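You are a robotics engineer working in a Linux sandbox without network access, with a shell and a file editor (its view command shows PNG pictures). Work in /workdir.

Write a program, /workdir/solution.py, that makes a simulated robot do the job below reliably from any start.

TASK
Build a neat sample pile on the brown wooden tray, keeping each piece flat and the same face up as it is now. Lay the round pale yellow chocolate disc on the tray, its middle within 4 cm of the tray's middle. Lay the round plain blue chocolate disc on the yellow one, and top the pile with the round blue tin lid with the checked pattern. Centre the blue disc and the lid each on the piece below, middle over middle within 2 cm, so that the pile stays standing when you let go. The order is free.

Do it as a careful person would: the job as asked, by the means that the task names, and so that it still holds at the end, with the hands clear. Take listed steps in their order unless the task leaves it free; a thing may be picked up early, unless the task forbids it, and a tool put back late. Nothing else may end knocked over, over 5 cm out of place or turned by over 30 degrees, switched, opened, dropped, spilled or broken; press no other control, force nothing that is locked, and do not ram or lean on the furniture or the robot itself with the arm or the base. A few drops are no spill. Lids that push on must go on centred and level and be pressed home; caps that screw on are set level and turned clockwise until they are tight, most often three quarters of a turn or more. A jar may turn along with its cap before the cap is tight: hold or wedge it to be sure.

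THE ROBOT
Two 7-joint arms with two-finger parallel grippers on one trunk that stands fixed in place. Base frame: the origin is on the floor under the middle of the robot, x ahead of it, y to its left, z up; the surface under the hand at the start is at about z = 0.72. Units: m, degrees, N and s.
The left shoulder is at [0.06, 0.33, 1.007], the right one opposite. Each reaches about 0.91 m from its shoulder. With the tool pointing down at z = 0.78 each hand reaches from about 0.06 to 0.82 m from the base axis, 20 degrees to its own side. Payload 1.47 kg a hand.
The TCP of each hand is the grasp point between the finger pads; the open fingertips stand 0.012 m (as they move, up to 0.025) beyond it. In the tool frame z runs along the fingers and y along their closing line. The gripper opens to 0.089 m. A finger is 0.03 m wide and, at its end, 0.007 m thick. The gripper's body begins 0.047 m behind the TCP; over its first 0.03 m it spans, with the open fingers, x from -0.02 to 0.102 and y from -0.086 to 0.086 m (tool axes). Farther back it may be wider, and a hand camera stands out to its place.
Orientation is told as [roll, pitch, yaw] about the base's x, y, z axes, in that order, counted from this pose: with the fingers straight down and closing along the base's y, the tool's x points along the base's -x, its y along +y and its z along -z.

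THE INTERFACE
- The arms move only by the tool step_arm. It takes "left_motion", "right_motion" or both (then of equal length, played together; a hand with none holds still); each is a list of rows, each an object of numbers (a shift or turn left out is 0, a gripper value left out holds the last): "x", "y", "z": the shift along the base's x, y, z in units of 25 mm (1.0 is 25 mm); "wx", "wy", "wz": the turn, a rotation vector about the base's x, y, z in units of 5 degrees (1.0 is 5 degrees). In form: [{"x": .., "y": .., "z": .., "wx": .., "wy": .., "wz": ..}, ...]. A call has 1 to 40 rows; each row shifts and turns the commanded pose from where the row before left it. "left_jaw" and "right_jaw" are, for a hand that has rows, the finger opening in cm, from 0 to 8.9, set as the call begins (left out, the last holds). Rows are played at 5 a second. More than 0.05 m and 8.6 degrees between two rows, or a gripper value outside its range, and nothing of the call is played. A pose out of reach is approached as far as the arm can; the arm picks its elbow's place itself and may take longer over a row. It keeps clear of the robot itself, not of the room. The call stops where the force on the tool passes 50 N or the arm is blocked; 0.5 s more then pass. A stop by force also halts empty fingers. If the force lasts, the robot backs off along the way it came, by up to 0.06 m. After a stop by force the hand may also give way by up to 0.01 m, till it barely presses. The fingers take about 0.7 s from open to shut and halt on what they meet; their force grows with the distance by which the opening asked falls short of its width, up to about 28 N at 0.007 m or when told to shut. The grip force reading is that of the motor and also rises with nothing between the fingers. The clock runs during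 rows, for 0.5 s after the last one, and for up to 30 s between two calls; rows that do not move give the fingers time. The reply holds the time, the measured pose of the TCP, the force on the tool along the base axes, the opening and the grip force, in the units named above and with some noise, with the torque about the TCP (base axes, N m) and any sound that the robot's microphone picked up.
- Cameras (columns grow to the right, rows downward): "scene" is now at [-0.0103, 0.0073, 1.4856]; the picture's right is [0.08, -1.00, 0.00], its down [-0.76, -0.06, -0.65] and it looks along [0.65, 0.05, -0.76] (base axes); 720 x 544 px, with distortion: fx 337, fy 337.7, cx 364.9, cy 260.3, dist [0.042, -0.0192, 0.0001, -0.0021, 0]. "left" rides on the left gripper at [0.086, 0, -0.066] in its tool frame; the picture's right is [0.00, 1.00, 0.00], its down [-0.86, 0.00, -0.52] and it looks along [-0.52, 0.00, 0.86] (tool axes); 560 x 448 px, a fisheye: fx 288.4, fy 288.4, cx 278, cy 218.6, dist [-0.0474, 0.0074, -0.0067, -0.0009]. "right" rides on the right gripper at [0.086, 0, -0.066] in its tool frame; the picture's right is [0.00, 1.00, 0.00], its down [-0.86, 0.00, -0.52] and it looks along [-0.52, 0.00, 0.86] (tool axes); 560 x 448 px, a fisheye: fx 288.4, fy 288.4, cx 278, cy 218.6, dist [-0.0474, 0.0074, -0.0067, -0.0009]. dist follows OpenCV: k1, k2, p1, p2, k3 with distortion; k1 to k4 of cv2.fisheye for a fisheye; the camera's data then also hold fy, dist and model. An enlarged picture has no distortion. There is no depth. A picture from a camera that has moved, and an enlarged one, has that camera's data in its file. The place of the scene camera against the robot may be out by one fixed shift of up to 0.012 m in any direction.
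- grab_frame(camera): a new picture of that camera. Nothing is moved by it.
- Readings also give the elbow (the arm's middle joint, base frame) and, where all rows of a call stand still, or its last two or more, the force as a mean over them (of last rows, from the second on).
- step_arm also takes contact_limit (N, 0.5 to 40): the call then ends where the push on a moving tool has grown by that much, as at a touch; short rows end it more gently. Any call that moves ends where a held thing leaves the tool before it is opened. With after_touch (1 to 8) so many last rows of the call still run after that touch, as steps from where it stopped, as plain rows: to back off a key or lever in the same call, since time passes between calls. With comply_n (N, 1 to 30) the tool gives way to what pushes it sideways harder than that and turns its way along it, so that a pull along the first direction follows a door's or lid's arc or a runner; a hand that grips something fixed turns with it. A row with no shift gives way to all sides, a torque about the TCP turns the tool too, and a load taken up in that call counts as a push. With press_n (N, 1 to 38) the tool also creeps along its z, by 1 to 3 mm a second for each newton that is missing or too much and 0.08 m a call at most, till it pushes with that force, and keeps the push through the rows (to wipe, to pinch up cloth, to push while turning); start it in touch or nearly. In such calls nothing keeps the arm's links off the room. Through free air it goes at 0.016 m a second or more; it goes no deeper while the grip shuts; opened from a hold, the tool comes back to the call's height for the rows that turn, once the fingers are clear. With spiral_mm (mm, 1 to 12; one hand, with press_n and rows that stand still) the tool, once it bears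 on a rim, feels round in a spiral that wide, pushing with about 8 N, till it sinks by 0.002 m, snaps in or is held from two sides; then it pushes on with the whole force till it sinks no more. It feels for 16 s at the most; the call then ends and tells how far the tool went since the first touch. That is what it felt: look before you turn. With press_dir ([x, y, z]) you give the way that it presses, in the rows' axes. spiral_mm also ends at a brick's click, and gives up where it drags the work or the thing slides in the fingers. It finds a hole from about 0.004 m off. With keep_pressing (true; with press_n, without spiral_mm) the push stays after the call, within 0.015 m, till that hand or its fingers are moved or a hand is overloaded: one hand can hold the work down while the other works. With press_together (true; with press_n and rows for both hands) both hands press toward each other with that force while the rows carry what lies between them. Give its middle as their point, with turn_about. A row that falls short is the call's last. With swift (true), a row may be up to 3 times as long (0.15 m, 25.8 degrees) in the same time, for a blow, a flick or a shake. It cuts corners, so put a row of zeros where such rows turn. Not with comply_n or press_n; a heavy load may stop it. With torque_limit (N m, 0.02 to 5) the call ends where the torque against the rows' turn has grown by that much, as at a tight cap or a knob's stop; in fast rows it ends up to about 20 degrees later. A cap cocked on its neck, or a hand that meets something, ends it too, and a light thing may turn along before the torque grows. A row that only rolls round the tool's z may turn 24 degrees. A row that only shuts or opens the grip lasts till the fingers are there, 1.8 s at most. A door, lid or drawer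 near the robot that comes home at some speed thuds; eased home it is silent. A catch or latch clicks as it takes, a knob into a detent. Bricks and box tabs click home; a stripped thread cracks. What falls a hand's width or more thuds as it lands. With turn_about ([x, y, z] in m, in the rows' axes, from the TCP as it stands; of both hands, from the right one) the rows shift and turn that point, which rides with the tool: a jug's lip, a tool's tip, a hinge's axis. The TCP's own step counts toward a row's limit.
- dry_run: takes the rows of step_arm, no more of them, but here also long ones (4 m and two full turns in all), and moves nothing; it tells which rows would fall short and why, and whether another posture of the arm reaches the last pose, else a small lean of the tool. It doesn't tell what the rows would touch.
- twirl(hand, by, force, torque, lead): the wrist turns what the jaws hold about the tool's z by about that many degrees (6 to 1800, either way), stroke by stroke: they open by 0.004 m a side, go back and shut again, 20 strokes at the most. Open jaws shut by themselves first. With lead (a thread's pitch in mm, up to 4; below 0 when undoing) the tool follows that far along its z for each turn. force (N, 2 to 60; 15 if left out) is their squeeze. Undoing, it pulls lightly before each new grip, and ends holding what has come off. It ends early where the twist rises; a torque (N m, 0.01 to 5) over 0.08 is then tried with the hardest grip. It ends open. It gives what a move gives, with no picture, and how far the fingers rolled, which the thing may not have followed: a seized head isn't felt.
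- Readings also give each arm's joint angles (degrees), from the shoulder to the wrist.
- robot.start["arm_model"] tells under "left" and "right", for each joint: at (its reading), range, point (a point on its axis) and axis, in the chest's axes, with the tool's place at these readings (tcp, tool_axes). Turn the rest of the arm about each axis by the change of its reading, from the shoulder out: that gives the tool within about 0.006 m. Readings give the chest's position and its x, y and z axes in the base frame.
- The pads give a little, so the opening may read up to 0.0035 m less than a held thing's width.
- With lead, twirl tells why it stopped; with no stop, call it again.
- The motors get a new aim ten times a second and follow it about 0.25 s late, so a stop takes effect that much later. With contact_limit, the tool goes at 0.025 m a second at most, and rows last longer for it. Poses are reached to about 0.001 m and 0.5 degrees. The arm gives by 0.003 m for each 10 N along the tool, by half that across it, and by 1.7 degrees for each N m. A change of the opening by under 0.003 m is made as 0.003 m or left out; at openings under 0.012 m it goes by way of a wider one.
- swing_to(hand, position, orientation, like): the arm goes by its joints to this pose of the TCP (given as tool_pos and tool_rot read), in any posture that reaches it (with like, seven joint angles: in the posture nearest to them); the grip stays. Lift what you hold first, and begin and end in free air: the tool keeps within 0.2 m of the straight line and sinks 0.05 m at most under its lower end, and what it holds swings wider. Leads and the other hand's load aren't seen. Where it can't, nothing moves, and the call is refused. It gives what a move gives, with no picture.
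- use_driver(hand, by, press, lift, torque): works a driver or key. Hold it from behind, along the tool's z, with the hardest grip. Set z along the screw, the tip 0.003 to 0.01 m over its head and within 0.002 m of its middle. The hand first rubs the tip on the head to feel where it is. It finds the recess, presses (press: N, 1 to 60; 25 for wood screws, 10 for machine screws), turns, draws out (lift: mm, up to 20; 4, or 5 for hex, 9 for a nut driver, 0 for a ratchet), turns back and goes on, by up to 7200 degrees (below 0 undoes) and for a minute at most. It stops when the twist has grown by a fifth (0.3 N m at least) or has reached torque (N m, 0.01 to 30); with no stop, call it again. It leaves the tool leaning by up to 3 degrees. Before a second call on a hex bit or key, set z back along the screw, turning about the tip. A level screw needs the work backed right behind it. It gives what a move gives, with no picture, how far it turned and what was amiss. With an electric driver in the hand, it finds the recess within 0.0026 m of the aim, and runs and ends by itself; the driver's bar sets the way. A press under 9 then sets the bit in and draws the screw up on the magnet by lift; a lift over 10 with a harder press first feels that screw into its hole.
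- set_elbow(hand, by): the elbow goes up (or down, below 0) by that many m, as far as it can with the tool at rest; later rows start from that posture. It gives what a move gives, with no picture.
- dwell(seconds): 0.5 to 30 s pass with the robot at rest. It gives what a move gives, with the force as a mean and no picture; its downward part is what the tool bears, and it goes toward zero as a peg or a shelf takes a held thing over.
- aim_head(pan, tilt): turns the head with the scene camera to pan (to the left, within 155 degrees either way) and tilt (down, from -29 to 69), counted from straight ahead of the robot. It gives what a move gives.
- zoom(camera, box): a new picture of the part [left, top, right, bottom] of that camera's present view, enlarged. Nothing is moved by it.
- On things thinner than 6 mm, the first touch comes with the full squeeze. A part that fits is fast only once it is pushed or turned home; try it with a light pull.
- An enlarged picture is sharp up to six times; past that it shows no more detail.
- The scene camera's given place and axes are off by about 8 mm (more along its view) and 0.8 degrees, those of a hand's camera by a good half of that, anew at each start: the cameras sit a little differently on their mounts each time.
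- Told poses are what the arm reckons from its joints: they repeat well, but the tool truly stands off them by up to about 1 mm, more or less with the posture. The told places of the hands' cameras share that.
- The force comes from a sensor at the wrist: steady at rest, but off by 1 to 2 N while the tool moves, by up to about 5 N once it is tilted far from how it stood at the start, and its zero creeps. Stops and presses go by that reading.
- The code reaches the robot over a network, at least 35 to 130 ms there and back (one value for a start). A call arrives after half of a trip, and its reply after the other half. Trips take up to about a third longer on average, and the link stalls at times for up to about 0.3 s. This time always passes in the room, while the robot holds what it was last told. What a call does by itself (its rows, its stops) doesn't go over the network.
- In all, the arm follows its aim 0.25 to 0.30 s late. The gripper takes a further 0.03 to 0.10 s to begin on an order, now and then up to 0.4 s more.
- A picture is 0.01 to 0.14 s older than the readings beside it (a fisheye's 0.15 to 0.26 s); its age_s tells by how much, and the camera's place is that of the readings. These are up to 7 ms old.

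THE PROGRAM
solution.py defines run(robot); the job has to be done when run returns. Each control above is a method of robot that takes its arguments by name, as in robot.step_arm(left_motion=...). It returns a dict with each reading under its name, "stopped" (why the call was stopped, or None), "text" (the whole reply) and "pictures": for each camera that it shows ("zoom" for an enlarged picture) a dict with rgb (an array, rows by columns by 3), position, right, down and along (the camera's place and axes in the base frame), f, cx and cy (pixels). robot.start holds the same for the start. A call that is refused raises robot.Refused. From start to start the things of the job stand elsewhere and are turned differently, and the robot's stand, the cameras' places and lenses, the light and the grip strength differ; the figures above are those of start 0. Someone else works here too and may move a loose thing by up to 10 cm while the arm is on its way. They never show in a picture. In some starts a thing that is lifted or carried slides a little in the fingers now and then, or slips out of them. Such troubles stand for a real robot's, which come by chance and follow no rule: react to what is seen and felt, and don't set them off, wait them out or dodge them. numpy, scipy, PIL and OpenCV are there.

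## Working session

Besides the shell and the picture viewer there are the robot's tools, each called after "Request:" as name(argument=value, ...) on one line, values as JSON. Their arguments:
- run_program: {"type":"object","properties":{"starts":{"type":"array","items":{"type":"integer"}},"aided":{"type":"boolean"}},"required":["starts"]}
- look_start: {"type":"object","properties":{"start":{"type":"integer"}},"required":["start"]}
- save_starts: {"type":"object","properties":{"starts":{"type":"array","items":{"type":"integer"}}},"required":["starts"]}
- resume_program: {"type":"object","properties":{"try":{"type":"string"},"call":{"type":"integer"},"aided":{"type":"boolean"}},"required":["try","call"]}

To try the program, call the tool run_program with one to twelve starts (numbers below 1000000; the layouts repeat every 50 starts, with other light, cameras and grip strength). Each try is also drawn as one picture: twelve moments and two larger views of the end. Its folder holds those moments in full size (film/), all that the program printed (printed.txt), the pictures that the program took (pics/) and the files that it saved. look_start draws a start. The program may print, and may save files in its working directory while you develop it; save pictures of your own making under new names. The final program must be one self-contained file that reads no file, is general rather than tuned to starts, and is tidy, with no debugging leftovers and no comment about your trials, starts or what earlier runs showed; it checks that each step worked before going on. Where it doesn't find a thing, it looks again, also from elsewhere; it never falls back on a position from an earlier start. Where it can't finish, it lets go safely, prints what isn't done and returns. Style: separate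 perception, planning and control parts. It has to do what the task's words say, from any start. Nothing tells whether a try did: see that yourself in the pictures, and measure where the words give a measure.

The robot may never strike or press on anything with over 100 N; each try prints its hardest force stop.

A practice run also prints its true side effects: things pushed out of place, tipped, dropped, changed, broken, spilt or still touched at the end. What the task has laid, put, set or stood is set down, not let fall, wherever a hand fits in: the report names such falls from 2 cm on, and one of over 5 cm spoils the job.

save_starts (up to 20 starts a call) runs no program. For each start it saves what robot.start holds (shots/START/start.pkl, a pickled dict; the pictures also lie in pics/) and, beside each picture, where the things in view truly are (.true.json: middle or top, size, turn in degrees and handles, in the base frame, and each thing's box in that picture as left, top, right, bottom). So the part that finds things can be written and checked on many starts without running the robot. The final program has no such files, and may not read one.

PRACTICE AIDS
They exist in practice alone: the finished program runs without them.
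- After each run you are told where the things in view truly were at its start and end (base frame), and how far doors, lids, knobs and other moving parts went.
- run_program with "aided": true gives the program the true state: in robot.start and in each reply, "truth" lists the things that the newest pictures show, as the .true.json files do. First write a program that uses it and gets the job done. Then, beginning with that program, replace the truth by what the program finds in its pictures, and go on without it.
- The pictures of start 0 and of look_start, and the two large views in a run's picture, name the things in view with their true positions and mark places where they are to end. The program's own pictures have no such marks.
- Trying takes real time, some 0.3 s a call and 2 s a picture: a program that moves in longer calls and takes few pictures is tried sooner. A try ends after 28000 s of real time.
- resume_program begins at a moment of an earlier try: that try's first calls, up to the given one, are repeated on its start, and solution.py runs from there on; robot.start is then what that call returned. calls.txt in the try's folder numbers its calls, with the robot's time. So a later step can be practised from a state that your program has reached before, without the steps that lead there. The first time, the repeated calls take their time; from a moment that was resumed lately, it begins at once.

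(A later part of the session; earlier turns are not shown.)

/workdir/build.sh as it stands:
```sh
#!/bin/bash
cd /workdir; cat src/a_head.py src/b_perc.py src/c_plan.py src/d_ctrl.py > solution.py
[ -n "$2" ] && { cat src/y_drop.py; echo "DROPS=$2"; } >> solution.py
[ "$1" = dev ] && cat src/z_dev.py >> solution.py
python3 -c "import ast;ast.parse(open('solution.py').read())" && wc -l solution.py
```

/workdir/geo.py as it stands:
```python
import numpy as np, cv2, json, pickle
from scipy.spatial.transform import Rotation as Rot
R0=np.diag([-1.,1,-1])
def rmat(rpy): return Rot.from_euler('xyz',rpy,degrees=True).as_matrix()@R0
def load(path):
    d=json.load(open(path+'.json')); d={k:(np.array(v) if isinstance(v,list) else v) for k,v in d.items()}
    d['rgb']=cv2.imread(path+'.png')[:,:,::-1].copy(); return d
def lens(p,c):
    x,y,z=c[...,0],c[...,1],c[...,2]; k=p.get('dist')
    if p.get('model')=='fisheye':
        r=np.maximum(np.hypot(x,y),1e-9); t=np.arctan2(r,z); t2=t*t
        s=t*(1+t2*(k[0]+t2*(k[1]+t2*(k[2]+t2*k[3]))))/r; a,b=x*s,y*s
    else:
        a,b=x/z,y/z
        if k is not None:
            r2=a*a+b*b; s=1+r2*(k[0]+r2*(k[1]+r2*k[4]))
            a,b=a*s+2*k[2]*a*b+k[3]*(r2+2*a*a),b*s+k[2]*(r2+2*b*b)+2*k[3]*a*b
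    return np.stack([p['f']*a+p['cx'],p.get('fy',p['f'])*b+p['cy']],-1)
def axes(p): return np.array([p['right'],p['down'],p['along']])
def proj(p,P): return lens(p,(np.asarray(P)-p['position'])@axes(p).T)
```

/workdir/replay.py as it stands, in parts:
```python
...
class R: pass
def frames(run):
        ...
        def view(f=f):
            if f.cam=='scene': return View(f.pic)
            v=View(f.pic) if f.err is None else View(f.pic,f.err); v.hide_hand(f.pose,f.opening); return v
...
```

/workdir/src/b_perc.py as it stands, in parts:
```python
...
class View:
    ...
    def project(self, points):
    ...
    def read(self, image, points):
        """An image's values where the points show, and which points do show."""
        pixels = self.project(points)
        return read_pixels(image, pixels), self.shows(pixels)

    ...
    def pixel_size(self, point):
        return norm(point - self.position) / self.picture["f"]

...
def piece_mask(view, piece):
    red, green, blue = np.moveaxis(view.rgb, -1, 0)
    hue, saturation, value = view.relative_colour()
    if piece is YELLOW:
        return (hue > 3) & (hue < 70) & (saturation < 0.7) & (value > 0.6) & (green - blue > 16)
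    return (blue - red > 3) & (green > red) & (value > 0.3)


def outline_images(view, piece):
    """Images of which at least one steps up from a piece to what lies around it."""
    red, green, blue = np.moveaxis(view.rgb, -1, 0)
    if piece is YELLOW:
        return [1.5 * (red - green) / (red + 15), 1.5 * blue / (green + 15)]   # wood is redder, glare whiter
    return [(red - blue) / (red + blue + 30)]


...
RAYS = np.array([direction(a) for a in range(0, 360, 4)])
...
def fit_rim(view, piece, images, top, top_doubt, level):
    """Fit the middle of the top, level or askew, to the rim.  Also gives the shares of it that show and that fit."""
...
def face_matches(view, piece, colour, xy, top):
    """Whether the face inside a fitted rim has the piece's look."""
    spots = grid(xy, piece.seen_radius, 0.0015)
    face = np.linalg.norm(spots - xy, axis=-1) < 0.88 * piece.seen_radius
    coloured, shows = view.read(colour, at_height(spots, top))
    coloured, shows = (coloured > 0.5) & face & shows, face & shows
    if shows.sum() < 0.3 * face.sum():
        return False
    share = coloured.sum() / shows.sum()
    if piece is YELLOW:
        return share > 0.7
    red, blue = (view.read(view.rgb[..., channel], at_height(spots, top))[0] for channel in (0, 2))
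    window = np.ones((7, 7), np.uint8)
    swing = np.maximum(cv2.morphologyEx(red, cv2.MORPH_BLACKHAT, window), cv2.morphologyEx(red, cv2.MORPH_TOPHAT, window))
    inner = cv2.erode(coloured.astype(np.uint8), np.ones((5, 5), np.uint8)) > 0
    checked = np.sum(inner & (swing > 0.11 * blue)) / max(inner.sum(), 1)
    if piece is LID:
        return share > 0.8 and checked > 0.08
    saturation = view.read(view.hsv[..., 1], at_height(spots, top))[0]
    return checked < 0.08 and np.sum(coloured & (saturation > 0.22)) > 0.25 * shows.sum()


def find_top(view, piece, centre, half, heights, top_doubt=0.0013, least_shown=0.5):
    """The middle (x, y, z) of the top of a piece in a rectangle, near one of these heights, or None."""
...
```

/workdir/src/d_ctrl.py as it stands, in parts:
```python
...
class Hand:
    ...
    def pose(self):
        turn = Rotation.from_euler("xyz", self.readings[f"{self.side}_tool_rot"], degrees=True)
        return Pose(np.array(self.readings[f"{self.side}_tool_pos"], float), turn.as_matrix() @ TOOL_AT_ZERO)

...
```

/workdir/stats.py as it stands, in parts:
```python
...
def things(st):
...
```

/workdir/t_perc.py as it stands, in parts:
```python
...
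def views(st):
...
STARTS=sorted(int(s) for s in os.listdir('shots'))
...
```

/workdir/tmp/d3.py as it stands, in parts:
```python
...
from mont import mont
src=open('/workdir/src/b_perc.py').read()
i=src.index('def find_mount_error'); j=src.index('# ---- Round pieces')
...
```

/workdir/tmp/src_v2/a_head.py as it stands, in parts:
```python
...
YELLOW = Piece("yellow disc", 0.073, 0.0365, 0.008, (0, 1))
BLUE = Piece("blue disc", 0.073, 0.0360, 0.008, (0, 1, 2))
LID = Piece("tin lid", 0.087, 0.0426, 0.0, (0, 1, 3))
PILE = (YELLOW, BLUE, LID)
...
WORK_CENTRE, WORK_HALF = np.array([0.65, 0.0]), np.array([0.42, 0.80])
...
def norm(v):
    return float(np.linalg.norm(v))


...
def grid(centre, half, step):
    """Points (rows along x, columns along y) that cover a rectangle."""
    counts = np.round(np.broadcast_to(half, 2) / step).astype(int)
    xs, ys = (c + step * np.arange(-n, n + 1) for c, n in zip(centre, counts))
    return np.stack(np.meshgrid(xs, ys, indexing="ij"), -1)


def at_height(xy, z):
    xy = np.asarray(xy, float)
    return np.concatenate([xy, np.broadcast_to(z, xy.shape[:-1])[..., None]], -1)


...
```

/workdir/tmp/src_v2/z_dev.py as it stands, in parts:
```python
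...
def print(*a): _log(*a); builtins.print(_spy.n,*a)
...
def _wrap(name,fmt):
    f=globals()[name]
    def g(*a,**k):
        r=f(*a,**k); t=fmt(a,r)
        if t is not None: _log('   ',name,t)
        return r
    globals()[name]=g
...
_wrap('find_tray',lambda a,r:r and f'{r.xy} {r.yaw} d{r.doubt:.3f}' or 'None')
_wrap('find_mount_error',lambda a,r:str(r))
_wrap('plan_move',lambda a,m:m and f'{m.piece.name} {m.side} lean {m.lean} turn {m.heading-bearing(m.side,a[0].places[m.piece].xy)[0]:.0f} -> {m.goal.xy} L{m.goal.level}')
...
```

View /workdir/tmp/m.png

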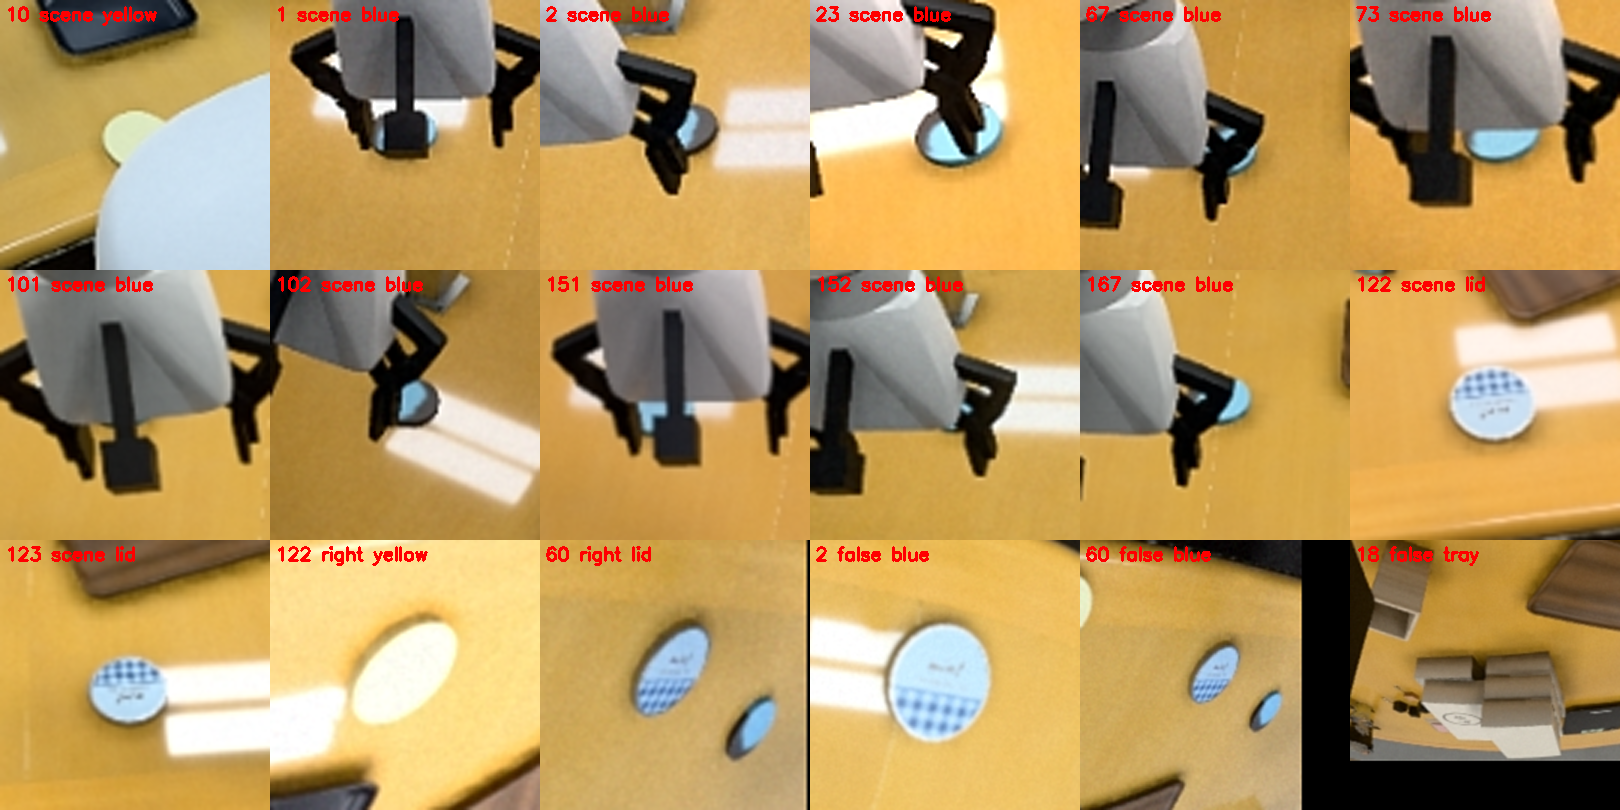

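```bash
cd /workdir && cat > tmp/d6.py <<'E'
import sys; sys.path.insert(0,'/workdir')
import os; os.chdir('/workdir')
import replay
from t_perc import *
_f=replay.fit_rim; _m=replay.face_matches
def fr(*a,**k):
    r=_f(*a,**k); print('   fit',k,r[0],'shown %.2f fit %.2f'%r[1:]); return r
def fm(view,piece,colour,xy,top):
    r=_m(view,piece,colour,xy,top)
    spots = grid(xy, piece.seen_radius, 0.0015); face = np.linalg.norm(spots - xy, axis=-1) < 0.88 * piece.seen_radius
    coloured, shows = view.read(colour, at_height(spots, top)); coloured, shows = (coloured > 0.5) & face & shows, face & shows
    red, blue = (view.read(view.rgb[..., channel], at_height(spots, top))[0] for channel in (0, 2))
    window = np.ones((7, 7), np.uint8)
    swing = np.maximum(cv2.morphologyEx(red, cv2.MORPH_BLACKHAT, window), cv2.morphologyEx(red, cv2.MORPH_TOPHAT, window))
    inner = cv2.erode(coloured.astype(np.uint8), np.ones((5, 5), np.uint8)) > 0
    print('   face',r,'share %.2f checked %.3f'%(coloured.sum()/shows.sum(),np.sum(inner & (swing > 0.11 * blue)) / max(inner.sum(), 1))); return r
replay.fit_rim=fr; replay.face_matches=fm
for st,cam,k,p in ((122,'scene','lid',LID),(123,'scene','lid',LID),(122,'right','yellow',YELLOW),(60,'right','lid',LID),(2,'right','lid',BLUE)):
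    v=dict(views(st))[cam]; T=things(st); print(st,cam,k,T[k],v.table_hsv)
    print(find_top(v,p,np.array(T[k]),0.05,[0.73],0.0003))
    px=v.project(at_height(np.array(T[k]),0.73)).astype(int); print(v.rgb[px[1],px[0]])
E
python3 tmp/d6.py
```

```text
122 scene lid (0.495, -0.046) [36.82  0.64  0.89]
   fit {'level': True} [ 0.5  -0.05  0.73] shown 1.00 fit 1.00
   face False share 1.00 checked 0.068
   fit {'level': True} [ 0.5  -0.05  0.73] shown 1.00 fit 1.00
   face False share 1.00 checked 0.067
   fit {'level': True} [ 0.5  -0.05  0.73] shown 1.00 fit 1.00
   face False share 1.00 checked 0.068
   fit {'level': True} [ 0.5  -0.05  0.73] shown 1.00 fit 1.00
   face False share 1.00 checked 0.068
   fit {'level': True} [ 0.5  -0.05  0.73] shown 1.00 fit 1.00
   face False share 1.00 checked 0.067
   fit {'level': True} [ 0.5  -0.05  0.73] shown 1.00 fit 1.00
   face False share 1.00 checked 0.075
None
[200.06 217.51 234.13]
123 scene lid (0.596, -0.016) [40.29  0.65  0.85]
   fit {'level': True} [ 0.58 -0.01  0.73] shown 1.00 fit 1.00
   face False share 1.00 checked 0.078
   fit {'level': True} [ 0.58 -0.01  0.73] shown 1.00 fit 1.00
   face False share 1.00 checked 0.074
   fit {'level': True} [ 0.58 -0.01  0.73] shown 1.00 fit 1.00
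   face False share 1.00 checked 0.078
   fit {'level': True} [ 0.58 -0.01  0.73] shown 1.00 fit 1.00
   face False share 1.00 checked 0.078
   fit {'level': True} [ 0.58 -0.01  0.73] shown 1.00 fit 1.00
   face False share 1.00 checked 0.078
   fit {'level': True} [ 0.58 -0.01  0.73] shown 1.00 fit 1.00
   face False share 1.00 checked 0.074
None
[148.59 187.32 223.3 ]
122 right yellow (0.492, -0.332) [38.72  0.52  0.99]
   fit {'level': True} [ 0.5  -0.33  0.73] shown 1.00 fit 0.79
   fit {'level': False} [ 0.49 -0.33  0.73] shown 1.00 fit 0.97
   face False share 0.23 checked 0.000
   fit {'level': True} [ 0.51 -0.4   0.73] shown 0.72 fit 0.42
   fit {'level': False} [ 0.5  -0.41  0.73] shown 0.74 fit 0.43
   fit {'level': True} [ 0.5  -0.33  0.73] shown 1.00 fit 0.79
   fit {'level': False} [ 0.49 -0.33  0.73] shown 1.00 fit 0.97
   face False share 0.23 checked 0.000
   fit {'level': True} [ 0.48 -0.34  0.73] shown 1.00 fit 0.59
   fit {'level': False} [ 0.48 -0.34  0.73] shown 1.00 fit 0.97
   face False share 0.19 checked 0.000
   fit {'level': True} [ 0.46 -0.4   0.73] shown 1.00 fit 0.39
   fit {'level': False} [ 0.46 -0.41  0.73] shown 1.00 fit 0.34
   fit {'level': True} [ 0.5  -0.33  0.73] shown 1.00 fit 0.79
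   fit {'level': False} [ 0.49 -0.33  0.73] shown 1.00 fit 0.97
   face False share 0.23 checked 0.000
None
[254.33 254.16 243.98]
60 right lid (0.482, -0.144) [40.22  0.58  0.78]
   fit {'level': True} [ 0.48 -0.15  0.73] shown 1.00 fit 1.00
   face False share 1.00 checked 0.036
   fit {'level': True} [ 0.48 -0.15  0.73] shown 1.00 fit 1.00
   face False share 1.00 checked 0.036
   fit {'level': True} [ 0.48 -0.15  0.73] shown 1.00 fit 1.00
   face False share 1.00 checked 0.036
   fit {'level': True} [ 0.48 -0.15  0.73] shown 1.00 fit 1.00
   face False share 1.00 checked 0.036
   fit {'level': True} [ 0.48 -0.15  0.73] shown 1.00 fit 1.00
   face False share 1.00 checked 0.042
   fit {'level': True} [ 0.48 -0.15  0.73] shown 1.00 fit 1.00
   face False share 1.00 checked 0.038
None
[157.01 192.51 232.91]
2 right lid (0.465, 0.151) [41.07  0.58  0.92]
   fit {'level': True} [0.46 0.16 0.73] shown 1.00 fit 0.62
   fit {'level': False} [0.46 0.15 0.73] shown 1.00 fit 0.83
   face True share 1.00 checked 0.075
   fit {'level': True} [0.46 0.16 0.73] shown 1.00 fit 0.62
   fit {'level': False} [0.46 0.16 0.73] shown 1.00 fit 0.74
   fit {'level': True} [0.46 0.16 0.73] shown 1.00 fit 0.63
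   fit {'level': False} [0.46 0.15 0.73] shown 1.00 fit 0.81
   fit {'level': True} [0.46 0.16 0.73] shown 1.00 fit 0.62
   fit {'level': False} [0.46 0.15 0.73] shown 1.00 fit 0.83
   fit {'level': True} [0.47 0.15 0.73] shown 1.00 fit 0.63
   fit {'level': False} [0.47 0.15 0.73] shown 1.00 fit 0.74
   fit {'level': True} [0.46 0.16 0.73] shown 1.00 fit 0.62
   fit {'level': False} [0.46 0.15 0.73] shown 1.00 fit 0.83
[0.46 0.15 0.73]
[201.81 231.78 251.24]
```

```bash
cd /workdir && cat > tmp/d7.py <<'E'
import sys; sys.path.insert(0,'/workdir')
import os; os.chdir('/workdir')
from t_perc import *
def feats(view,piece,top):
    xy,top=top[:2],top[2]
    colour=piece_mask(view,piece).astype(np.float32)
    spots = grid(xy, piece.seen_radius, 0.0015); face = np.linalg.norm(spots - xy, axis=-1) < 0.88 * piece.seen_radius
    coloured, shows = view.read(colour, at_height(spots, top)); coloured, shows = (coloured > 0.5) & face & shows, face & shows
    if shows.sum()<0.3*face.sum(): return None
    red, green, blue = (view.read(view.rgb[..., c], at_height(spots, top))[0] for c in (0,1,2))
    if piece is YELLOW: return [np.median(x[shows]) for x in (red,green,blue)]+[coloured.sum()/shows.sum()]
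    inner = cv2.erode(coloured.astype(np.uint8), np.ones((5, 5), np.uint8)) > 0
    out=[]
    for w in (7,9,11):
        window = np.ones((w, w), np.uint8)
        swing = np.maximum(cv2.morphologyEx(red, cv2.MORPH_BLACKHAT, window), cv2.morphologyEx(red, cv2.MORPH_TOPHAT, window))
        for t in (0.06,0.085,0.11): out.append(np.sum(inner & (swing > t * blue)) / max(inner.sum(), 1))
    return out
def refine(v,p,c,td):
    t,shown,fit=fit_rim(v,p,outline_images(v,p),c,td,True)
    return t if fit>0.7 and shown>0.3 else None
import replay
def shot(st):
    T=things(st); out=[]; fm=replay.face_matches; replay.face_matches=lambda *a:True
    for cam,v in views(st):
        for p,k in((BLUE,'blue'),(LID,'lid')):
            t=find_top(v,p,np.array(T[k]),0.03,[0.73],0.0003)
            if t is not None: out.append((f'{st}{cam}',p.name,v.pixel_size(t),feats(v,p,t)))
    return out
def runf(run):
    out=[]
    for f in frames(run):
        if f.cam=='scene': continue
        cho=[t for t in f.truth if t['name'].startswith('cho')]; tin=[t for t in f.truth if t['name'].startswith('tin')]
        if len(cho)!=2 or not tin: continue
        C={YELLOW:np.array(cho[0]['centre']),BLUE:np.array(cho[1]['centre']),LID:np.array(tin[0]['centre'])}; v=f.view()
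        for p in PILE:
            c=C[p]
            if any(o is not p and C[o][2]>c[2] and norm(C[o][:2]-c[:2])<0.09 for o in PILE) or norm(c-f.pose.position)>0.3: continue
            out.append((f'{run}:{f.n}',p.name,v.pixel_size(c),feats(v,p,c+[0,0,0.005])))
    return out
if __name__=='__main__':
    runs=[os.path.basename(d) for a in ('006*','009*','008*') for d in sorted(glob.glob('/workdir/runs/'+a))]
    P=Pool(2); res=sum(P.map(shot,STARTS),[])+sum(P.map(runf,runs),[]); pickle.dump([r for r in res if r[3]],open('tmp/feat.pkl','wb'))
E
python3 tmp/d7.py; python3 - <<'E'
import pickle,numpy as np
np.set_printoptions(suppress=True,precision=3,linewidth=200)
R=pickle.load(open('/workdir/tmp/feat.pkl','rb'))
for lo,hi in((0,0.0007),(0.0007,0.0015),(0.0015,0.01)):
    b=np.array([r[3] for r in R if r[1]=='blue disc' and lo<r[2]<=hi]); l=np.array([r[3] for r in R if r[1]=='tin lid' and lo<r[2]<=hi])
    print(lo,hi,len(b),len(l))
    for q in (100,99,97,90): print(' blue',q,np.percentile(b,q,axis=0))
    for q in (0,1,3,10): print(' lid ',q,np.percentile(l,q,axis=0))
y=sorted([(r[3][1]-r[3][2],r[0],np.array(r[3])) for r in R if r[1]=='yellow disc'],key=lambda a:a[0])
for a in y[:12]: print(a)
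E
```

```text
0 0.0007 220 148
 blue 100 [0.203 0.104 0.059 0.383 0.197 0.143 0.549 0.4   0.211]
 blue 99 [0.128 0.075 0.029 0.268 0.14  0.078 0.455 0.288 0.181]
 blue 97 [0.09  0.024 0.01  0.232 0.104 0.056 0.413 0.23  0.16 ]
 blue 90 [0.036 0.01  0.004 0.141 0.059 0.035 0.31  0.16  0.093]
 lid  0 [0.53  0.431 0.417 0.539 0.454 0.419 0.593 0.55  0.519]
 lid  1 [0.535 0.502 0.446 0.543 0.534 0.468 0.596 0.56  0.541]
 lid  3 [0.545 0.531 0.486 0.554 0.539 0.493 0.614 0.584 0.568]
 lid  10 [0.569 0.548 0.529 0.583 0.566 0.544 0.639 0.613 0.585]
0.0007 0.0015 139 292
 blue 100 [0.049 0.033 0.03  0.159 0.144 0.132 0.301 0.282 0.268]
 blue 99 [0.043 0.026 0.02  0.138 0.101 0.086 0.261 0.24  0.227]
 blue 97 [0.034 0.02  0.015 0.121 0.078 0.055 0.178 0.16  0.143]
 blue 90 [0.013 0.007 0.004 0.043 0.03  0.023 0.085 0.061 0.049]
 lid  0 [0.127 0.096 0.065 0.15  0.121 0.073 0.194 0.127 0.086]
 lid  1 [0.313 0.262 0.211 0.317 0.281 0.228 0.386 0.292 0.234]
 lid  3 [0.382 0.332 0.29  0.398 0.346 0.307 0.485 0.394 0.322]
 lid  10 [0.422 0.38  0.331 0.443 0.398 0.357 0.52  0.451 0.37 ]
0.0015 0.01 222 141
 blue 100 [0.636 0.438 0.289 0.876 0.802 0.76  0.95  0.913 0.88 ]
 blue 99 [0.162 0.084 0.071 0.283 0.236 0.201 0.371 0.321 0.276]
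 blue 97 [0.039 0.025 0.013 0.114 0.08  0.068 0.15  0.13  0.112]
 blue 90 [0.021 0.012 0.006 0.066 0.048 0.032 0.107 0.084 0.064]
 lid  0 [0.004 0.    0.    0.023 0.    0.    0.024 0.    0.   ]
 lid  1 [0.214 0.13  0.049 0.255 0.17  0.096 0.279 0.175 0.101]
 lid  3 [0.277 0.197 0.11  0.304 0.24  0.164 0.339 0.249 0.172]
 lid  10 [0.314 0.259 0.189 0.348 0.284 0.244 0.384 0.291 0.248]
(np.float32(22.968506), '006_start2:41', array([254.321, 254.301, 231.333,   1.   ]))
(np.float32(24.298416), '006_start2:18', array([254.352, 254.321, 230.023,   1.   ]))
(np.float32(36.728745), '006_start1:21', array([138.949, 128.53 ,  91.801,   0.996]))
(np.float32(37.108658), '006_start3:35', array([254.143, 254.306, 217.197,   1.   ]))
(np.float32(38.673607), '006_start7:25', array([168.841, 166.06 , 127.386,   0.986]))
(np.float32(38.732544), '006_start2:12', array([254.339, 254.373, 215.64 ,   1.   ]))
(np.float32(39.19873), '009_start13:48', array([141.023, 147.727, 108.529,   0.99 ]))
(np.float32(39.2583), '006_start1:19', array([151.708, 139.97 , 100.712,   0.997]))
(np.float32(39.643234), '006_start7:31', array([170.202, 167.568, 127.925,   0.981]))
(np.float32(39.650955), '006_start3:27', array([162.906, 166.933, 127.282,   0.959]))
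(np.float32(39.913696), '006_start7:33', array([174.856, 171.957, 132.043,   0.987]))
(np.float32(39.937454), '006_start3:14', array([227.177, 232.367, 192.43 ,   1.   ]))
```

```bash
cd /workdir && cat > tmp/sub.py <<'E'
def sub(p,*pairs):
    s=open(p).read()
    for a,b in pairs:
        assert s.count(a)==1,(p,a,s.count(a))
        s=s.replace(a,b)
    open(p,'w').write(s)
E
python3 - <<'E'
import sys; sys.path.insert(0,'/workdir/tmp')
from sub import sub
sub('/workdir/src/b_perc.py',
('(swing > 0.11 * blue)','(swing > 0.085 * blue)'),
('share > 0.8 and checked > 0.08','share > 0.8 and checked > 0.11'),
('return checked < 0.08 and','return checked < 0.11 and'),
('''        return (hue > 3) & (hue < 70) & (saturation < 0.7) & (value > 0.6) & (green - blue > 16)
''','''        tinted = green - blue > np.interp(green, [250, 254], [16, 7])   # overexposure bleaches it
        return (hue > 3) & (hue < 70) & (saturation < 0.7) & (value > 0.6) & tinted
'''))
E
cat > tmp/d8.py <<'E'
import sys; sys.path.insert(0,'/workdir')
import os; os.chdir('/workdir')
from t_perc import *
def runf(run):
    out=[]; last=None
    for f in frames(run):
        if f.cam!='scene' and f.pose.position[2]<1.0: continue
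        cho=[t for t in f.truth if t['name'].startswith('cho')]; tin=[t for t in f.truth if t['name'].startswith('tin')]
        if len(cho)!=2 or not tin or f.cam!='scene' and f.err is None: continue
        C={YELLOW:np.array(cho[0]['centre']),BLUE:np.array(cho[1]['centre']),LID:np.array(tin[0]['centre'])}; v=f.view()
        key=(f.cam,str(C))
        if f.cam=='scene' and key==last: continue
        last=key
        for p in PILE:
            c=C[p]
            if any(o is not p and C[o][2]>c[2] and norm(C[o][:2]-c[:2])<0.09 for o in PILE): continue
            r=find_top(v,p,WORK_CENTRE,WORK_HALF,[0.73],0.0003)
            shown=v.read(v.clear,c+0.037*RAYS)[1].mean()
            e=None if r is None else int(1000*norm(r[:2]-c[:2]))
            out.append((run,f.n,f.cam,p.name,e,round(shown,2)))
    return out
if __name__=='__main__':
    runs=[os.path.basename(d) for a in sys.argv[1:] for d in sorted(glob.glob('/workdir/runs/'+a))]
    res=sum(Pool(2).map(runf,runs),[]); print(len(res))
    for r in res:
        if r[4] is None and r[5]>0.8 or r[4] is not None and r[4]>40: print(r)
E
python3 t_perc.py; python3 tmp/d8.py '009*' '006*'
```

```text
scene yellow found 109 false [] missed [10]
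scene blue found 99 false [] missed [1, 2, 23, 67, 72, 73, 101, 102, 151, 152, 167]
scene lid found 110 false [] missed []
scene tray found 110 false [] missed []
left yellow found 82 false [] missed []
left blue found 110 false [] missed []
left lid found 106 false [] missed []
left tray found 63 false [(14, 306), (104, 390)] missed []
right yellow found 97 false [] missed []
right blue found 81 false [] missed []
right lid found 99 false [] missed []
right tray found 75 false [(18, 345), (25, 377), (53, 409), (100, 299), (110, 316), (129, 373), (153, 413), (159, 380)] missed []
nocal 1
123
('009_start16', 9, 'left', 'yellow disc', 660, np.float64(0.0))
('006_start2', 60, 'scene', 'blue disc', None, np.float64(1.0))
('006_start5', 103, 'scene', 'blue disc', 42, np.float64(1.0))
```

```bash
cd /workdir && python3 - <<'E'
import sys; sys.path.insert(0,'/workdir/tmp')
from sub import sub
sub('/workdir/src/z_dev.py',("_wrap('find_mount_error',lambda a,r:str(r))","_wrap('find_mount_error',lambda a,r:f'{\"None\" if r[1]<0.85 else \"\"} {r[0]} {r[1]:.2f}')"))
E
./build.sh dev
```

```text
1347 solution.py
```

Request:
run_program(starts=[8,11,20,21,22,23,24,25,26,27,28,29], aided=true)

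```text
start 8: the program ran to its end; ended at 199 s after 90 calls; force stops 0; side effects: none; picture: runs/014_start8/film.png
truly, at the start (base frame, m): chocolate disc middle [0.479, -0.236, 0.725], turned 117.0 degrees; walnut tray top [0.779, 0.027, 0.729], turned -85.0 degrees; chocolate disc middle [0.753, 0.306, 0.725], turned 4.0 degrees; tin lid middle [0.541, 0.083, 0.725], turned 85.0 degrees; coin dish middle [0.616, -0.279, 0.728], turned 80.0 degrees; wooden pen holder middle [0.787, -0.267, 0.77], turned 59.0 degrees; flask cap middle [0.708, -0.439, 0.919], turned 85.0 degrees; tea flask middle [0.708, -0.439, 0.822], turned 85.0 degrees; walnut tray middle [0.779, 0.027, 0.728], turned -85.0 degrees; pot lid middle [0.612, -0.575, 0.938], turned 57.0 degrees; steel water pot middle [0.626, -0.553, 0.822], turned 57.0 degrees
truly, at the end (base frame, m): chocolate disc middle [0.778, 0.028, 0.734], turned 148.0 degrees; walnut tray top [0.779, 0.027, 0.729], turned -85.0 degrees; tin lid middle [0.778, 0.027, 0.748], turned 90.0 degrees; pot lid middle [0.612, -0.575, 0.938], turned 57.0 degrees; steel water pot middle [0.626, -0.553, 0.822], turned 57.0 degrees; white serving dish middle [0.441, -0.934, 0.731], turned 89.0 degrees
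truly, parts that move: matcha chocolate stock box lid turns from 0 (shut) to 150 (open) degrees: -0 at the start, -0 to -0 on the way, -0 at the end; nut chocolate stock box lid turns from 0 (shut) to 150 (open) degrees: -0 at the start, -0 to -0 on the way, -0 at the end; milk chocolate stock box lid turns from 0 (shut) to 150 (open) degrees: -0 at the start, -0 to -0 on the way, -0 at the end
90 the pile stands on the tray

start 11: the program ran to its end; ended at 231 s after 99 calls; force stops 0; side effects: none; picture: runs/014_start11/film.png
truly, at the start (base frame, m): chocolate disc middle [0.519, -0.14, 0.725], turned 109.0 degrees; walnut tray top [0.751, -0.038, 0.729], turned 137.0 degrees; chocolate disc middle [0.601, 0.326, 0.725], turned -161.0 degrees; tin lid middle [0.425, 0.027, 0.725], turned 96.0 degrees; coin dish middle [0.564, -0.316, 0.728], turned 91.0 degrees; wooden pen holder middle [0.729, -0.273, 0.77], turned 70.0 degrees; flask cap middle [0.683, -0.456, 0.919], turned 96.0 degrees; tea flask middle [0.683, -0.456, 0.822], turned 96.0 degrees; walnut tray middle [0.751, -0.038, 0.728], turned 137.0 degrees; pot lid middle [0.613, -0.608, 0.938], turned 68.0 degrees; steel water pot middle [0.623, -0.583, 0.822], turned 68.0 degrees
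truly, at the end (base frame, m): chocolate disc middle [0.75, -0.036, 0.734], turned 108.0 degrees; walnut tray top [0.751, -0.038, 0.729], turned 137.0 degrees; chocolate disc middle [0.75, -0.036, 0.745], turned 172.0 degrees; tin lid middle [0.751, -0.035, 0.748], turned 74.0 degrees; pot lid middle [0.613, -0.608, 0.938], turned 68.0 degrees; steel water pot middle [0.623, -0.583, 0.822], turned 68.0 degrees
truly, parts that move: milk chocolate stock box lid turns from 0 (shut) to 150 (open) degrees: -0 at the start, -0 to -0 on the way, -0 at the end; matcha chocolate stock box lid turns from 0 (shut) to 150 (open) degrees: -0 at the start, -0 to -0 on the way, -0 at the end; nut chocolate stock box lid turns from 0 (shut) to 150 (open) degrees: -0 at the start, -0 to -0 on the way, -0 at the end; fruit chocolate stock box lid turns from 0 (shut) to 150 (open) degrees: -0 at the start, -0 to -0 on the way, -0 at the end
99 the pile stands on the tray

start 20: the program ran to its end; ended at 200 s after 93 calls; force stops 0; side effects: none; picture: runs/014_start20/film.png
truly, at the start (base frame, m): chocolate disc middle [0.6, 0.251, 0.725], turned 90.0 degrees; walnut tray top [0.821, 0.247, 0.729], turned 37.0 degrees; chocolate disc middle [0.672, 0.495, 0.725], turned 15.0 degrees; tin lid middle [0.471, 0.195, 0.725], turned 94.0 degrees; coin dish middle [0.599, -0.153, 0.728], turned 89.0 degrees; wooden pen holder middle [0.766, -0.115, 0.77], turned 68.0 degrees; flask cap middle [0.714, -0.297, 0.919], turned 94.0 degrees; tea flask middle [0.714, -0.297, 0.822], turned 94.0 degrees; walnut tray middle [0.821, 0.247, 0.728], turned 37.0 degrees
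truly, at the end (base frame, m): chocolate disc middle [0.821, 0.249, 0.734], turned 93.0 degrees; walnut tray top [0.821, 0.247, 0.729], turned 37.0 degrees; tin lid middle [0.821, 0.249, 0.748], turned 106.0 degrees; pot lid middle [0.638, -0.446, 0.938], turned 66.0 degrees; white serving dish middle [0.528, -0.922, 0.731], turned 98.0 degrees
93 the pile stands on the tray

start 21: the program ran to its end; ended at 202 s after 93 calls; force stops 0; side effects: none; picture: runs/014_start21/film.png
truly, at the start (base frame, m): chocolate disc middle [0.597, 0.017, 0.725], turned 33.0 degrees; walnut tray top [0.875, 0.198, 0.729], turned 142.0 degrees; chocolate disc middle [0.605, 0.431, 0.725], turned -119.0 degrees; tin lid middle [0.529, 0.172, 0.725], turned 93.0 degrees; pot lid middle [0.692, -0.47, 0.938], turned 65.0 degrees; steel water pot middle [0.703, -0.446, 0.822], turned 65.0 degrees; flask cap middle [0.768, -0.321, 0.919], turned 93.0 degrees; tea flask middle [0.768, -0.321, 0.822], turned 93.0 degrees; white serving dish middle [0.577, -0.902, 0.731], turned 97.0 degrees
truly, at the end (base frame, m): chocolate disc middle [0.859, 0.202, 0.734], turned 54.0 degrees; walnut tray top [0.875, 0.198, 0.729], turned 142.0 degrees; tin lid middle [0.859, 0.202, 0.748], turned 103.0 degrees
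truly, parts that move: nut chocolate stock box lid turns from 0 (shut) to 150 (open) degrees: -0 at the start, -0 to -0 on the way, -0 at the end; matcha chocolate stock box lid turns from 0 (shut) to 150 (open) degrees: -0 at the start, -0 to -0 on the way, -0 at the end; milk chocolate stock box lid turns from 0 (shut) to 150 (open) degrees: -0 at the start, -0 to -0 on the way, -0 at the end
93 the pile stands on the tray

start 22: the program ran to its end; ended at 244 s after 112 calls; force stops 0; side effects: none; picture: runs/014_start22/film.png
truly, at the start (base frame, m): chocolate disc middle [0.492, -0.332, 0.725], turned 157.0 degrees; walnut tray top [0.746, -0.097, 0.729], turned -66.0 degrees; chocolate disc middle [0.71, 0.078, 0.725], turned -79.0 degrees; tin lid middle [0.495, -0.046, 0.725], turned 96.0 degrees; coin dish middle [0.635, -0.389, 0.728], turned 91.0 degrees; wooden pen holder middle [0.8, -0.345, 0.77], turned 70.0 degrees; flask cap middle [0.754, -0.528, 0.919], turned 96.0 degrees; walnut tray middle [0.746, -0.097, 0.728], turned -66.0 degrees; tea flask middle [0.754, -0.528, 0.822], turned 96.0 degrees; pot lid middle [0.684, -0.68, 0.938], turned 68.0 degrees; steel water pot middle [0.694, -0.655, 0.822], turned 68.0 degrees
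truly, at the end (base frame, m): chocolate disc middle [0.746, -0.096, 0.734], turned 172.0 degrees; walnut tray top [0.746, -0.097, 0.729], turned -66.0 degrees; chocolate disc middle [0.746, -0.096, 0.745], turned -93.0 degrees; tin lid middle [0.746, -0.095, 0.748], turned 82.0 degrees; pot lid middle [0.684, -0.68, 0.938], turned 68.0 degrees; steel water pot middle [0.694, -0.655, 0.822], turned 68.0 degrees
truly, parts that move: milk chocolate stock box lid turns from 0 (shut) to 150 (open) degrees: -0 at the start, -0 to -0 on the way, -0 at the end; matcha chocolate stock box lid turns from 0 (shut) to 150 (open) degrees: -0 at the start, -0 to -0 on the way, -0 at the end; nut chocolate stock box lid turns from 0 (shut) to 150 (open) degrees: -0 at the start, -0 to -0 on the way, -0 at the end; fruit chocolate stock box lid turns from 0 (shut) to 150 (open) degrees: -0 at the start, -0 to -0 on the way, -0 at the end
26 setback: the yellow disc slipped out of the right hand
112 the pile stands on the tray

start 23: the program ran to its end; ended at 322 s after 139 calls; force stops 0; side effects: none; picture: runs/014_start23/film.png
truly, at the start (base frame, m): chocolate disc middle [0.489, -0.331, 0.725], turned -64.0 degrees; walnut tray top [0.846, -0.07, 0.729], turned -161.0 degrees; chocolate disc middle [0.708, 0.249, 0.725], turned 33.0 degrees; tin lid middle [0.596, -0.016, 0.725], turned 93.0 degrees; coin dish middle [0.72, -0.365, 0.728], turned 88.0 degrees; walnut tray middle [0.846, -0.07, 0.728], turned -161.0 degrees; flask cap middle [0.833, -0.511, 0.919], turned 93.0 degrees; wooden pen holder middle [0.887, -0.329, 0.77], turned 67.0 degrees
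truly, at the end (base frame, m): chocolate disc middle [0.83, -0.075, 0.734], turned -45.0 degrees; walnut tray top [0.846, -0.07, 0.729], turned -161.0 degrees; chocolate disc middle [0.831, -0.075, 0.745], turned 8.0 degrees; tin lid middle [0.83, -0.074, 0.748], turned 81.0 degrees
truly, parts that move: milk chocolate stock box lid turns from 0 (shut) to 150 (open) degrees: -0 at the start, -0 to -0 on the way, -0 at the end; matcha chocolate stock box lid turns from 0 (shut) to 150 (open) degrees: -0 at the start, -0 to -0 on the way, -0 at the end; nut chocolate stock box lid turns from 0 (shut) to 150 (open) degrees: -0 at the start, -0 to -0 on the way, -0 at the end; fruit chocolate stock box lid turns from 0 (shut) to 150 (open) degrees: -0 at the start, -0 to -0 on the way, -0 at the end
55 setback: the blue disc slipped out of the left hand
139 the pile stands on the tray

start 24: the program ran to its end; ended at 205 s after 94 calls; force stops 0; side effects: none; picture: runs/014_start24/film.png
truly, at the start (base frame, m): chocolate disc middle [0.492, -0.156, 0.725], turned 158.0 degrees; walnut tray top [0.73, 0.011, 0.729], turned -133.0 degrees; chocolate disc middle [0.511, 0.256, 0.725], turned -78.0 degrees; tin lid middle [0.48, 0.047, 0.725], turned 92.0 degrees; coin dish middle [0.595, -0.305, 0.728], turned 87.0 degrees; flask cap middle [0.705, -0.453, 0.919], turned 92.0 degrees; wooden pen holder middle [0.764, -0.273, 0.77], turned 66.0 degrees; tea flask middle [0.705, -0.453, 0.822], turned 92.0 degrees; walnut tray middle [0.73, 0.011, 0.728], turned -133.0 degrees
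truly, at the end (base frame, m): chocolate disc middle [0.73, 0.011, 0.734], turned -179.0 degrees; walnut tray top [0.73, 0.011, 0.729], turned -133.0 degrees; tin lid middle [0.734, 0.009, 0.748], turned 100.0 degrees; pot lid middle [0.624, -0.599, 0.938], turned 64.0 degrees; steel water pot middle [0.636, -0.575, 0.822], turned 64.0 degrees; white serving dish middle [0.493, -0.938, 0.731], turned 96.0 degrees
truly, parts that move: matcha chocolate stock box lid turns from 0 (shut) to 150 (open) degrees: -0 at the start, -0 to -0 on the way, -0 at the end; nut chocolate stock box lid turns from 0 (shut) to 150 (open) degrees: -0 at the start, -0 to -0 on the way, -0 at the end; milk chocolate stock box lid turns from 0 (shut) to 150 (open) degrees: -0 at the start, -0 to -0 on the way, -0 at the end
94 the pile stands on the tray

start 25: the program ran to its end; ended at 205 s after 93 calls; force stops 0; side effects: none; picture: runs/014_start25/film.png
truly, at the start (base frame, m): chocolate disc middle [0.436, 0.104, 0.725], turned 88.0 degrees; walnut tray top [0.866, 0.071, 0.729], turned -46.0 degrees; chocolate disc middle [0.841, 0.303, 0.725], turned 90.0 degrees; tin lid middle [0.526, 0.198, 0.725], turned 86.0 degrees; coin dish middle [0.608, -0.164, 0.728], turned 81.0 degrees; flask cap middle [0.703, -0.321, 0.919], turned 86.0 degrees; wooden pen holder middle [0.778, -0.148, 0.77], turned 60.0 degrees; tea flask middle [0.703, -0.321, 0.822], turned 86.0 degrees; pot lid middle [0.609, -0.459, 0.938], turned 58.0 degrees; steel water pot middle [0.623, -0.437, 0.822], turned 58.0 degrees; walnut tray middle [0.866, 0.071, 0.728], turned -46.0 degrees
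truly, at the end (base frame, m): chocolate disc middle [0.847, 0.077, 0.734], turned 101.0 degrees; walnut tray top [0.866, 0.071, 0.729], turned -46.0 degrees; tin lid middle [0.846, 0.076, 0.748], turned 84.0 degrees; pot lid middle [0.609, -0.459, 0.938], turned 58.0 degrees; white serving dish middle [0.439, -0.909, 0.731], turned 90.0 degrees
truly, parts that move: milk chocolate stock box lid turns from 0 (shut) to 150 (open) degrees: -0 at the start, -0 to -0 on the way, -0 at the end; matcha chocolate stock box lid turns from 0 (shut) to 150 (open) degrees: -0 at the start, -0 to -0 on the way, -0 at the end; nut chocolate stock box lid turns from 0 (shut) to 150 (open) degrees: -0 at the start, -0 to -0 on the way, -0 at the end
93 the pile stands on the tray

start 26: the program ran to its end; ended at 220 s after 97 calls; force stops 0; side effects: none; picture: runs/014_start26/film.png
truly, at the start (base frame, m): chocolate disc middle [0.382, -0.149, 0.725], turned -122.0 degrees; walnut tray top [0.688, 0.024, 0.729], turned -101.0 degrees; chocolate disc middle [0.679, 0.212, 0.725], turned -110.0 degrees; tin lid middle [0.454, 0.11, 0.725], turned 94.0 degrees; coin dish middle [0.585, -0.236, 0.728], turned 89.0 degrees; walnut tray middle [0.688, 0.024, 0.728], turned -101.0 degrees; flask cap middle [0.701, -0.379, 0.919], turned 94.0 degrees; tea flask middle [0.701, -0.379, 0.822], turned 94.0 degrees; wooden pen holder middle [0.751, -0.197, 0.77], turned 68.0 degrees; pot lid middle [0.627, -0.529, 0.938], turned 66.0 degrees
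truly, at the end (base frame, m): chocolate disc middle [0.689, 0.024, 0.734], turned -92.0 degrees; walnut tray top [0.688, 0.024, 0.729], turned -101.0 degrees; tin lid middle [0.691, 0.023, 0.748], turned 97.0 degrees; pot lid middle [0.627, -0.529, 0.938], turned 66.0 degrees; white serving dish middle [0.514, -0.895, 0.731], turned 98.0 degrees; steel water pot middle [0.638, -0.505, 0.822], turned 66.0 degrees
truly, parts that move: matcha chocolate stock box lid turns from 0 (shut) to 150 (open) degrees: -0 at the start, -0 to -0 on the way, -0 at the end; nut chocolate stock box lid turns from 0 (shut) to 150 (open) degrees: -0 at the start, -0 to -0 on the way, -0 at the end; milk chocolate stock box lid turns from 0 (shut) to 150 (open) degrees: -0 at the start, -0 to -0 on the way, -0 at the end
97 the pile stands on the tray

start 27: the program ran to its end; ended at 221 s after 96 calls; force stops 0; side effects: none; picture: runs/014_start27/film.png
truly, at the start (base frame, m): chocolate disc middle [0.488, -0.19, 0.725], turned 170.0 degrees; walnut tray top [0.654, 0.037, 0.729], turned -178.0 degrees; chocolate disc middle [0.577, 0.297, 0.725], turned 137.0 degrees; tin lid middle [0.424, 0.016, 0.725], turned 85.0 degrees; coin dish middle [0.5, -0.347, 0.728], turned 80.0 degrees; wooden pen holder middle [0.67, -0.333, 0.77], turned 59.0 degrees; walnut tray middle [0.654, 0.037, 0.728], turned -178.0 degrees; flask cap middle [0.592, -0.506, 0.919], turned 85.0 degrees; tea flask middle [0.592, -0.506, 0.822], turned 85.0 degrees
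truly, at the end (base frame, m): chocolate disc middle [0.654, 0.041, 0.734], turned -175.0 degrees; walnut tray top [0.654, 0.037, 0.729], turned -178.0 degrees; tin lid middle [0.655, 0.041, 0.748], turned 100.0 degrees; pot lid middle [0.496, -0.642, 0.938], turned 57.0 degrees; steel water pot middle [0.51, -0.62, 0.822], turned 57.0 degrees; flask cap middle [0.592, -0.506, 0.919], turned 85.0 degrees; white serving dish middle [0.399, -0.91, 0.731], turned 89.0 degrees; tea flask middle [0.592, -0.506, 0.822], turned 85.0 degrees
96 the pile stands on the tray

start 28: the program ran to its end; ended at 274 s after 103 calls; force stops 0; side effects: none; picture: runs/014_start28/film.png
truly, at the start (base frame, m): chocolate disc middle [0.356, -0.153, 0.725], turned 154.0 degrees; walnut tray top [0.778, -0.013, 0.729], turned -112.0 degrees; chocolate disc middle [0.643, 0.22, 0.725], turned -154.0 degrees; tin lid middle [0.396, -0.033, 0.725], turned 85.0 degrees; wooden pen holder middle [0.639, -0.384, 0.77], turned 59.0 degrees; coin dish middle [0.469, -0.396, 0.728], turned 80.0 degrees; flask cap middle [0.56, -0.555, 0.919], turned 85.0 degrees; walnut tray middle [0.778, -0.013, 0.728], turned -112.0 degrees; tea flask middle [0.56, -0.555, 0.822], turned 85.0 degrees
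truly, at the end (base frame, m): chocolate disc middle [0.78, -0.011, 0.734], turned -173.0 degrees; walnut tray top [0.778, -0.013, 0.729], turned -112.0 degrees; tin lid middle [0.782, -0.011, 0.748], turned 67.0 degrees; pot lid middle [0.462, -0.691, 0.938], turned 57.0 degrees; steel water pot middle [0.477, -0.669, 0.822], turned 57.0 degrees; flask cap middle [0.56, -0.555, 0.919], turned 85.0 degrees; tea flask middle [0.56, -0.555, 0.822], turned 85.0 degrees
truly, parts that move: till paper cover turns from 0 (shut) to 105 (open) degrees: -0 at the start, -0 to -0 on the way, -0 at the end
103 the pile stands on the tray

start 29: the program ran to its end; ended at 362 s after 168 calls; force stops 0; side effects: none; picture: runs/014_start29/film.png
truly, at the start (base frame, m): chocolate disc middle [0.505, -0.085, 0.725], turned 50.0 degrees; walnut tray top [0.775, 0.14, 0.729], turned -166.0 degrees; chocolate disc middle [0.58, 0.204, 0.725], turned -133.0 degrees; tin lid middle [0.389, 0.064, 0.725], turned 96.0 degrees; coin dish middle [0.533, -0.278, 0.728], turned 91.0 degrees; wooden pen holder middle [0.698, -0.232, 0.77], turned 70.0 degrees; flask cap middle [0.654, -0.416, 0.919], turned 96.0 degrees; tea flask middle [0.654, -0.416, 0.822], turned 96.0 degrees; walnut tray middle [0.775, 0.14, 0.728], turned -166.0 degrees
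truly, at the end (base frame, m): chocolate disc middle [0.775, 0.142, 0.734], turned 83.0 degrees; walnut tray top [0.775, 0.14, 0.729], turned -166.0 degrees; tin lid middle [0.775, 0.141, 0.748], turned 120.0 degrees; pot lid middle [0.585, -0.569, 0.938], turned 68.0 degrees; steel water pot middle [0.595, -0.544, 0.822], turned 68.0 degrees; white serving dish middle [0.569, -0.847, 0.731], turned 100.0 degrees
truly, parts that move: milk chocolate stock box lid turns from 0 (shut) to 150 (open) degrees: -0 at the start, -0 to -0 on the way, -0 at the end; matcha chocolate stock box lid turns from 0 (shut) to 150 (open) degrees: -0 at the start, -0 to -0 on the way, -0 at the end; nut chocolate stock box lid turns from 0 (shut) to 150 (open) degrees: -0 at the start, -0 to -0 on the way, -0 at the end
60 setback: the blue disc slipped out of the left hand
84 setback: the blue disc slipped out of the left hand
168 the pile stands on the tray
```

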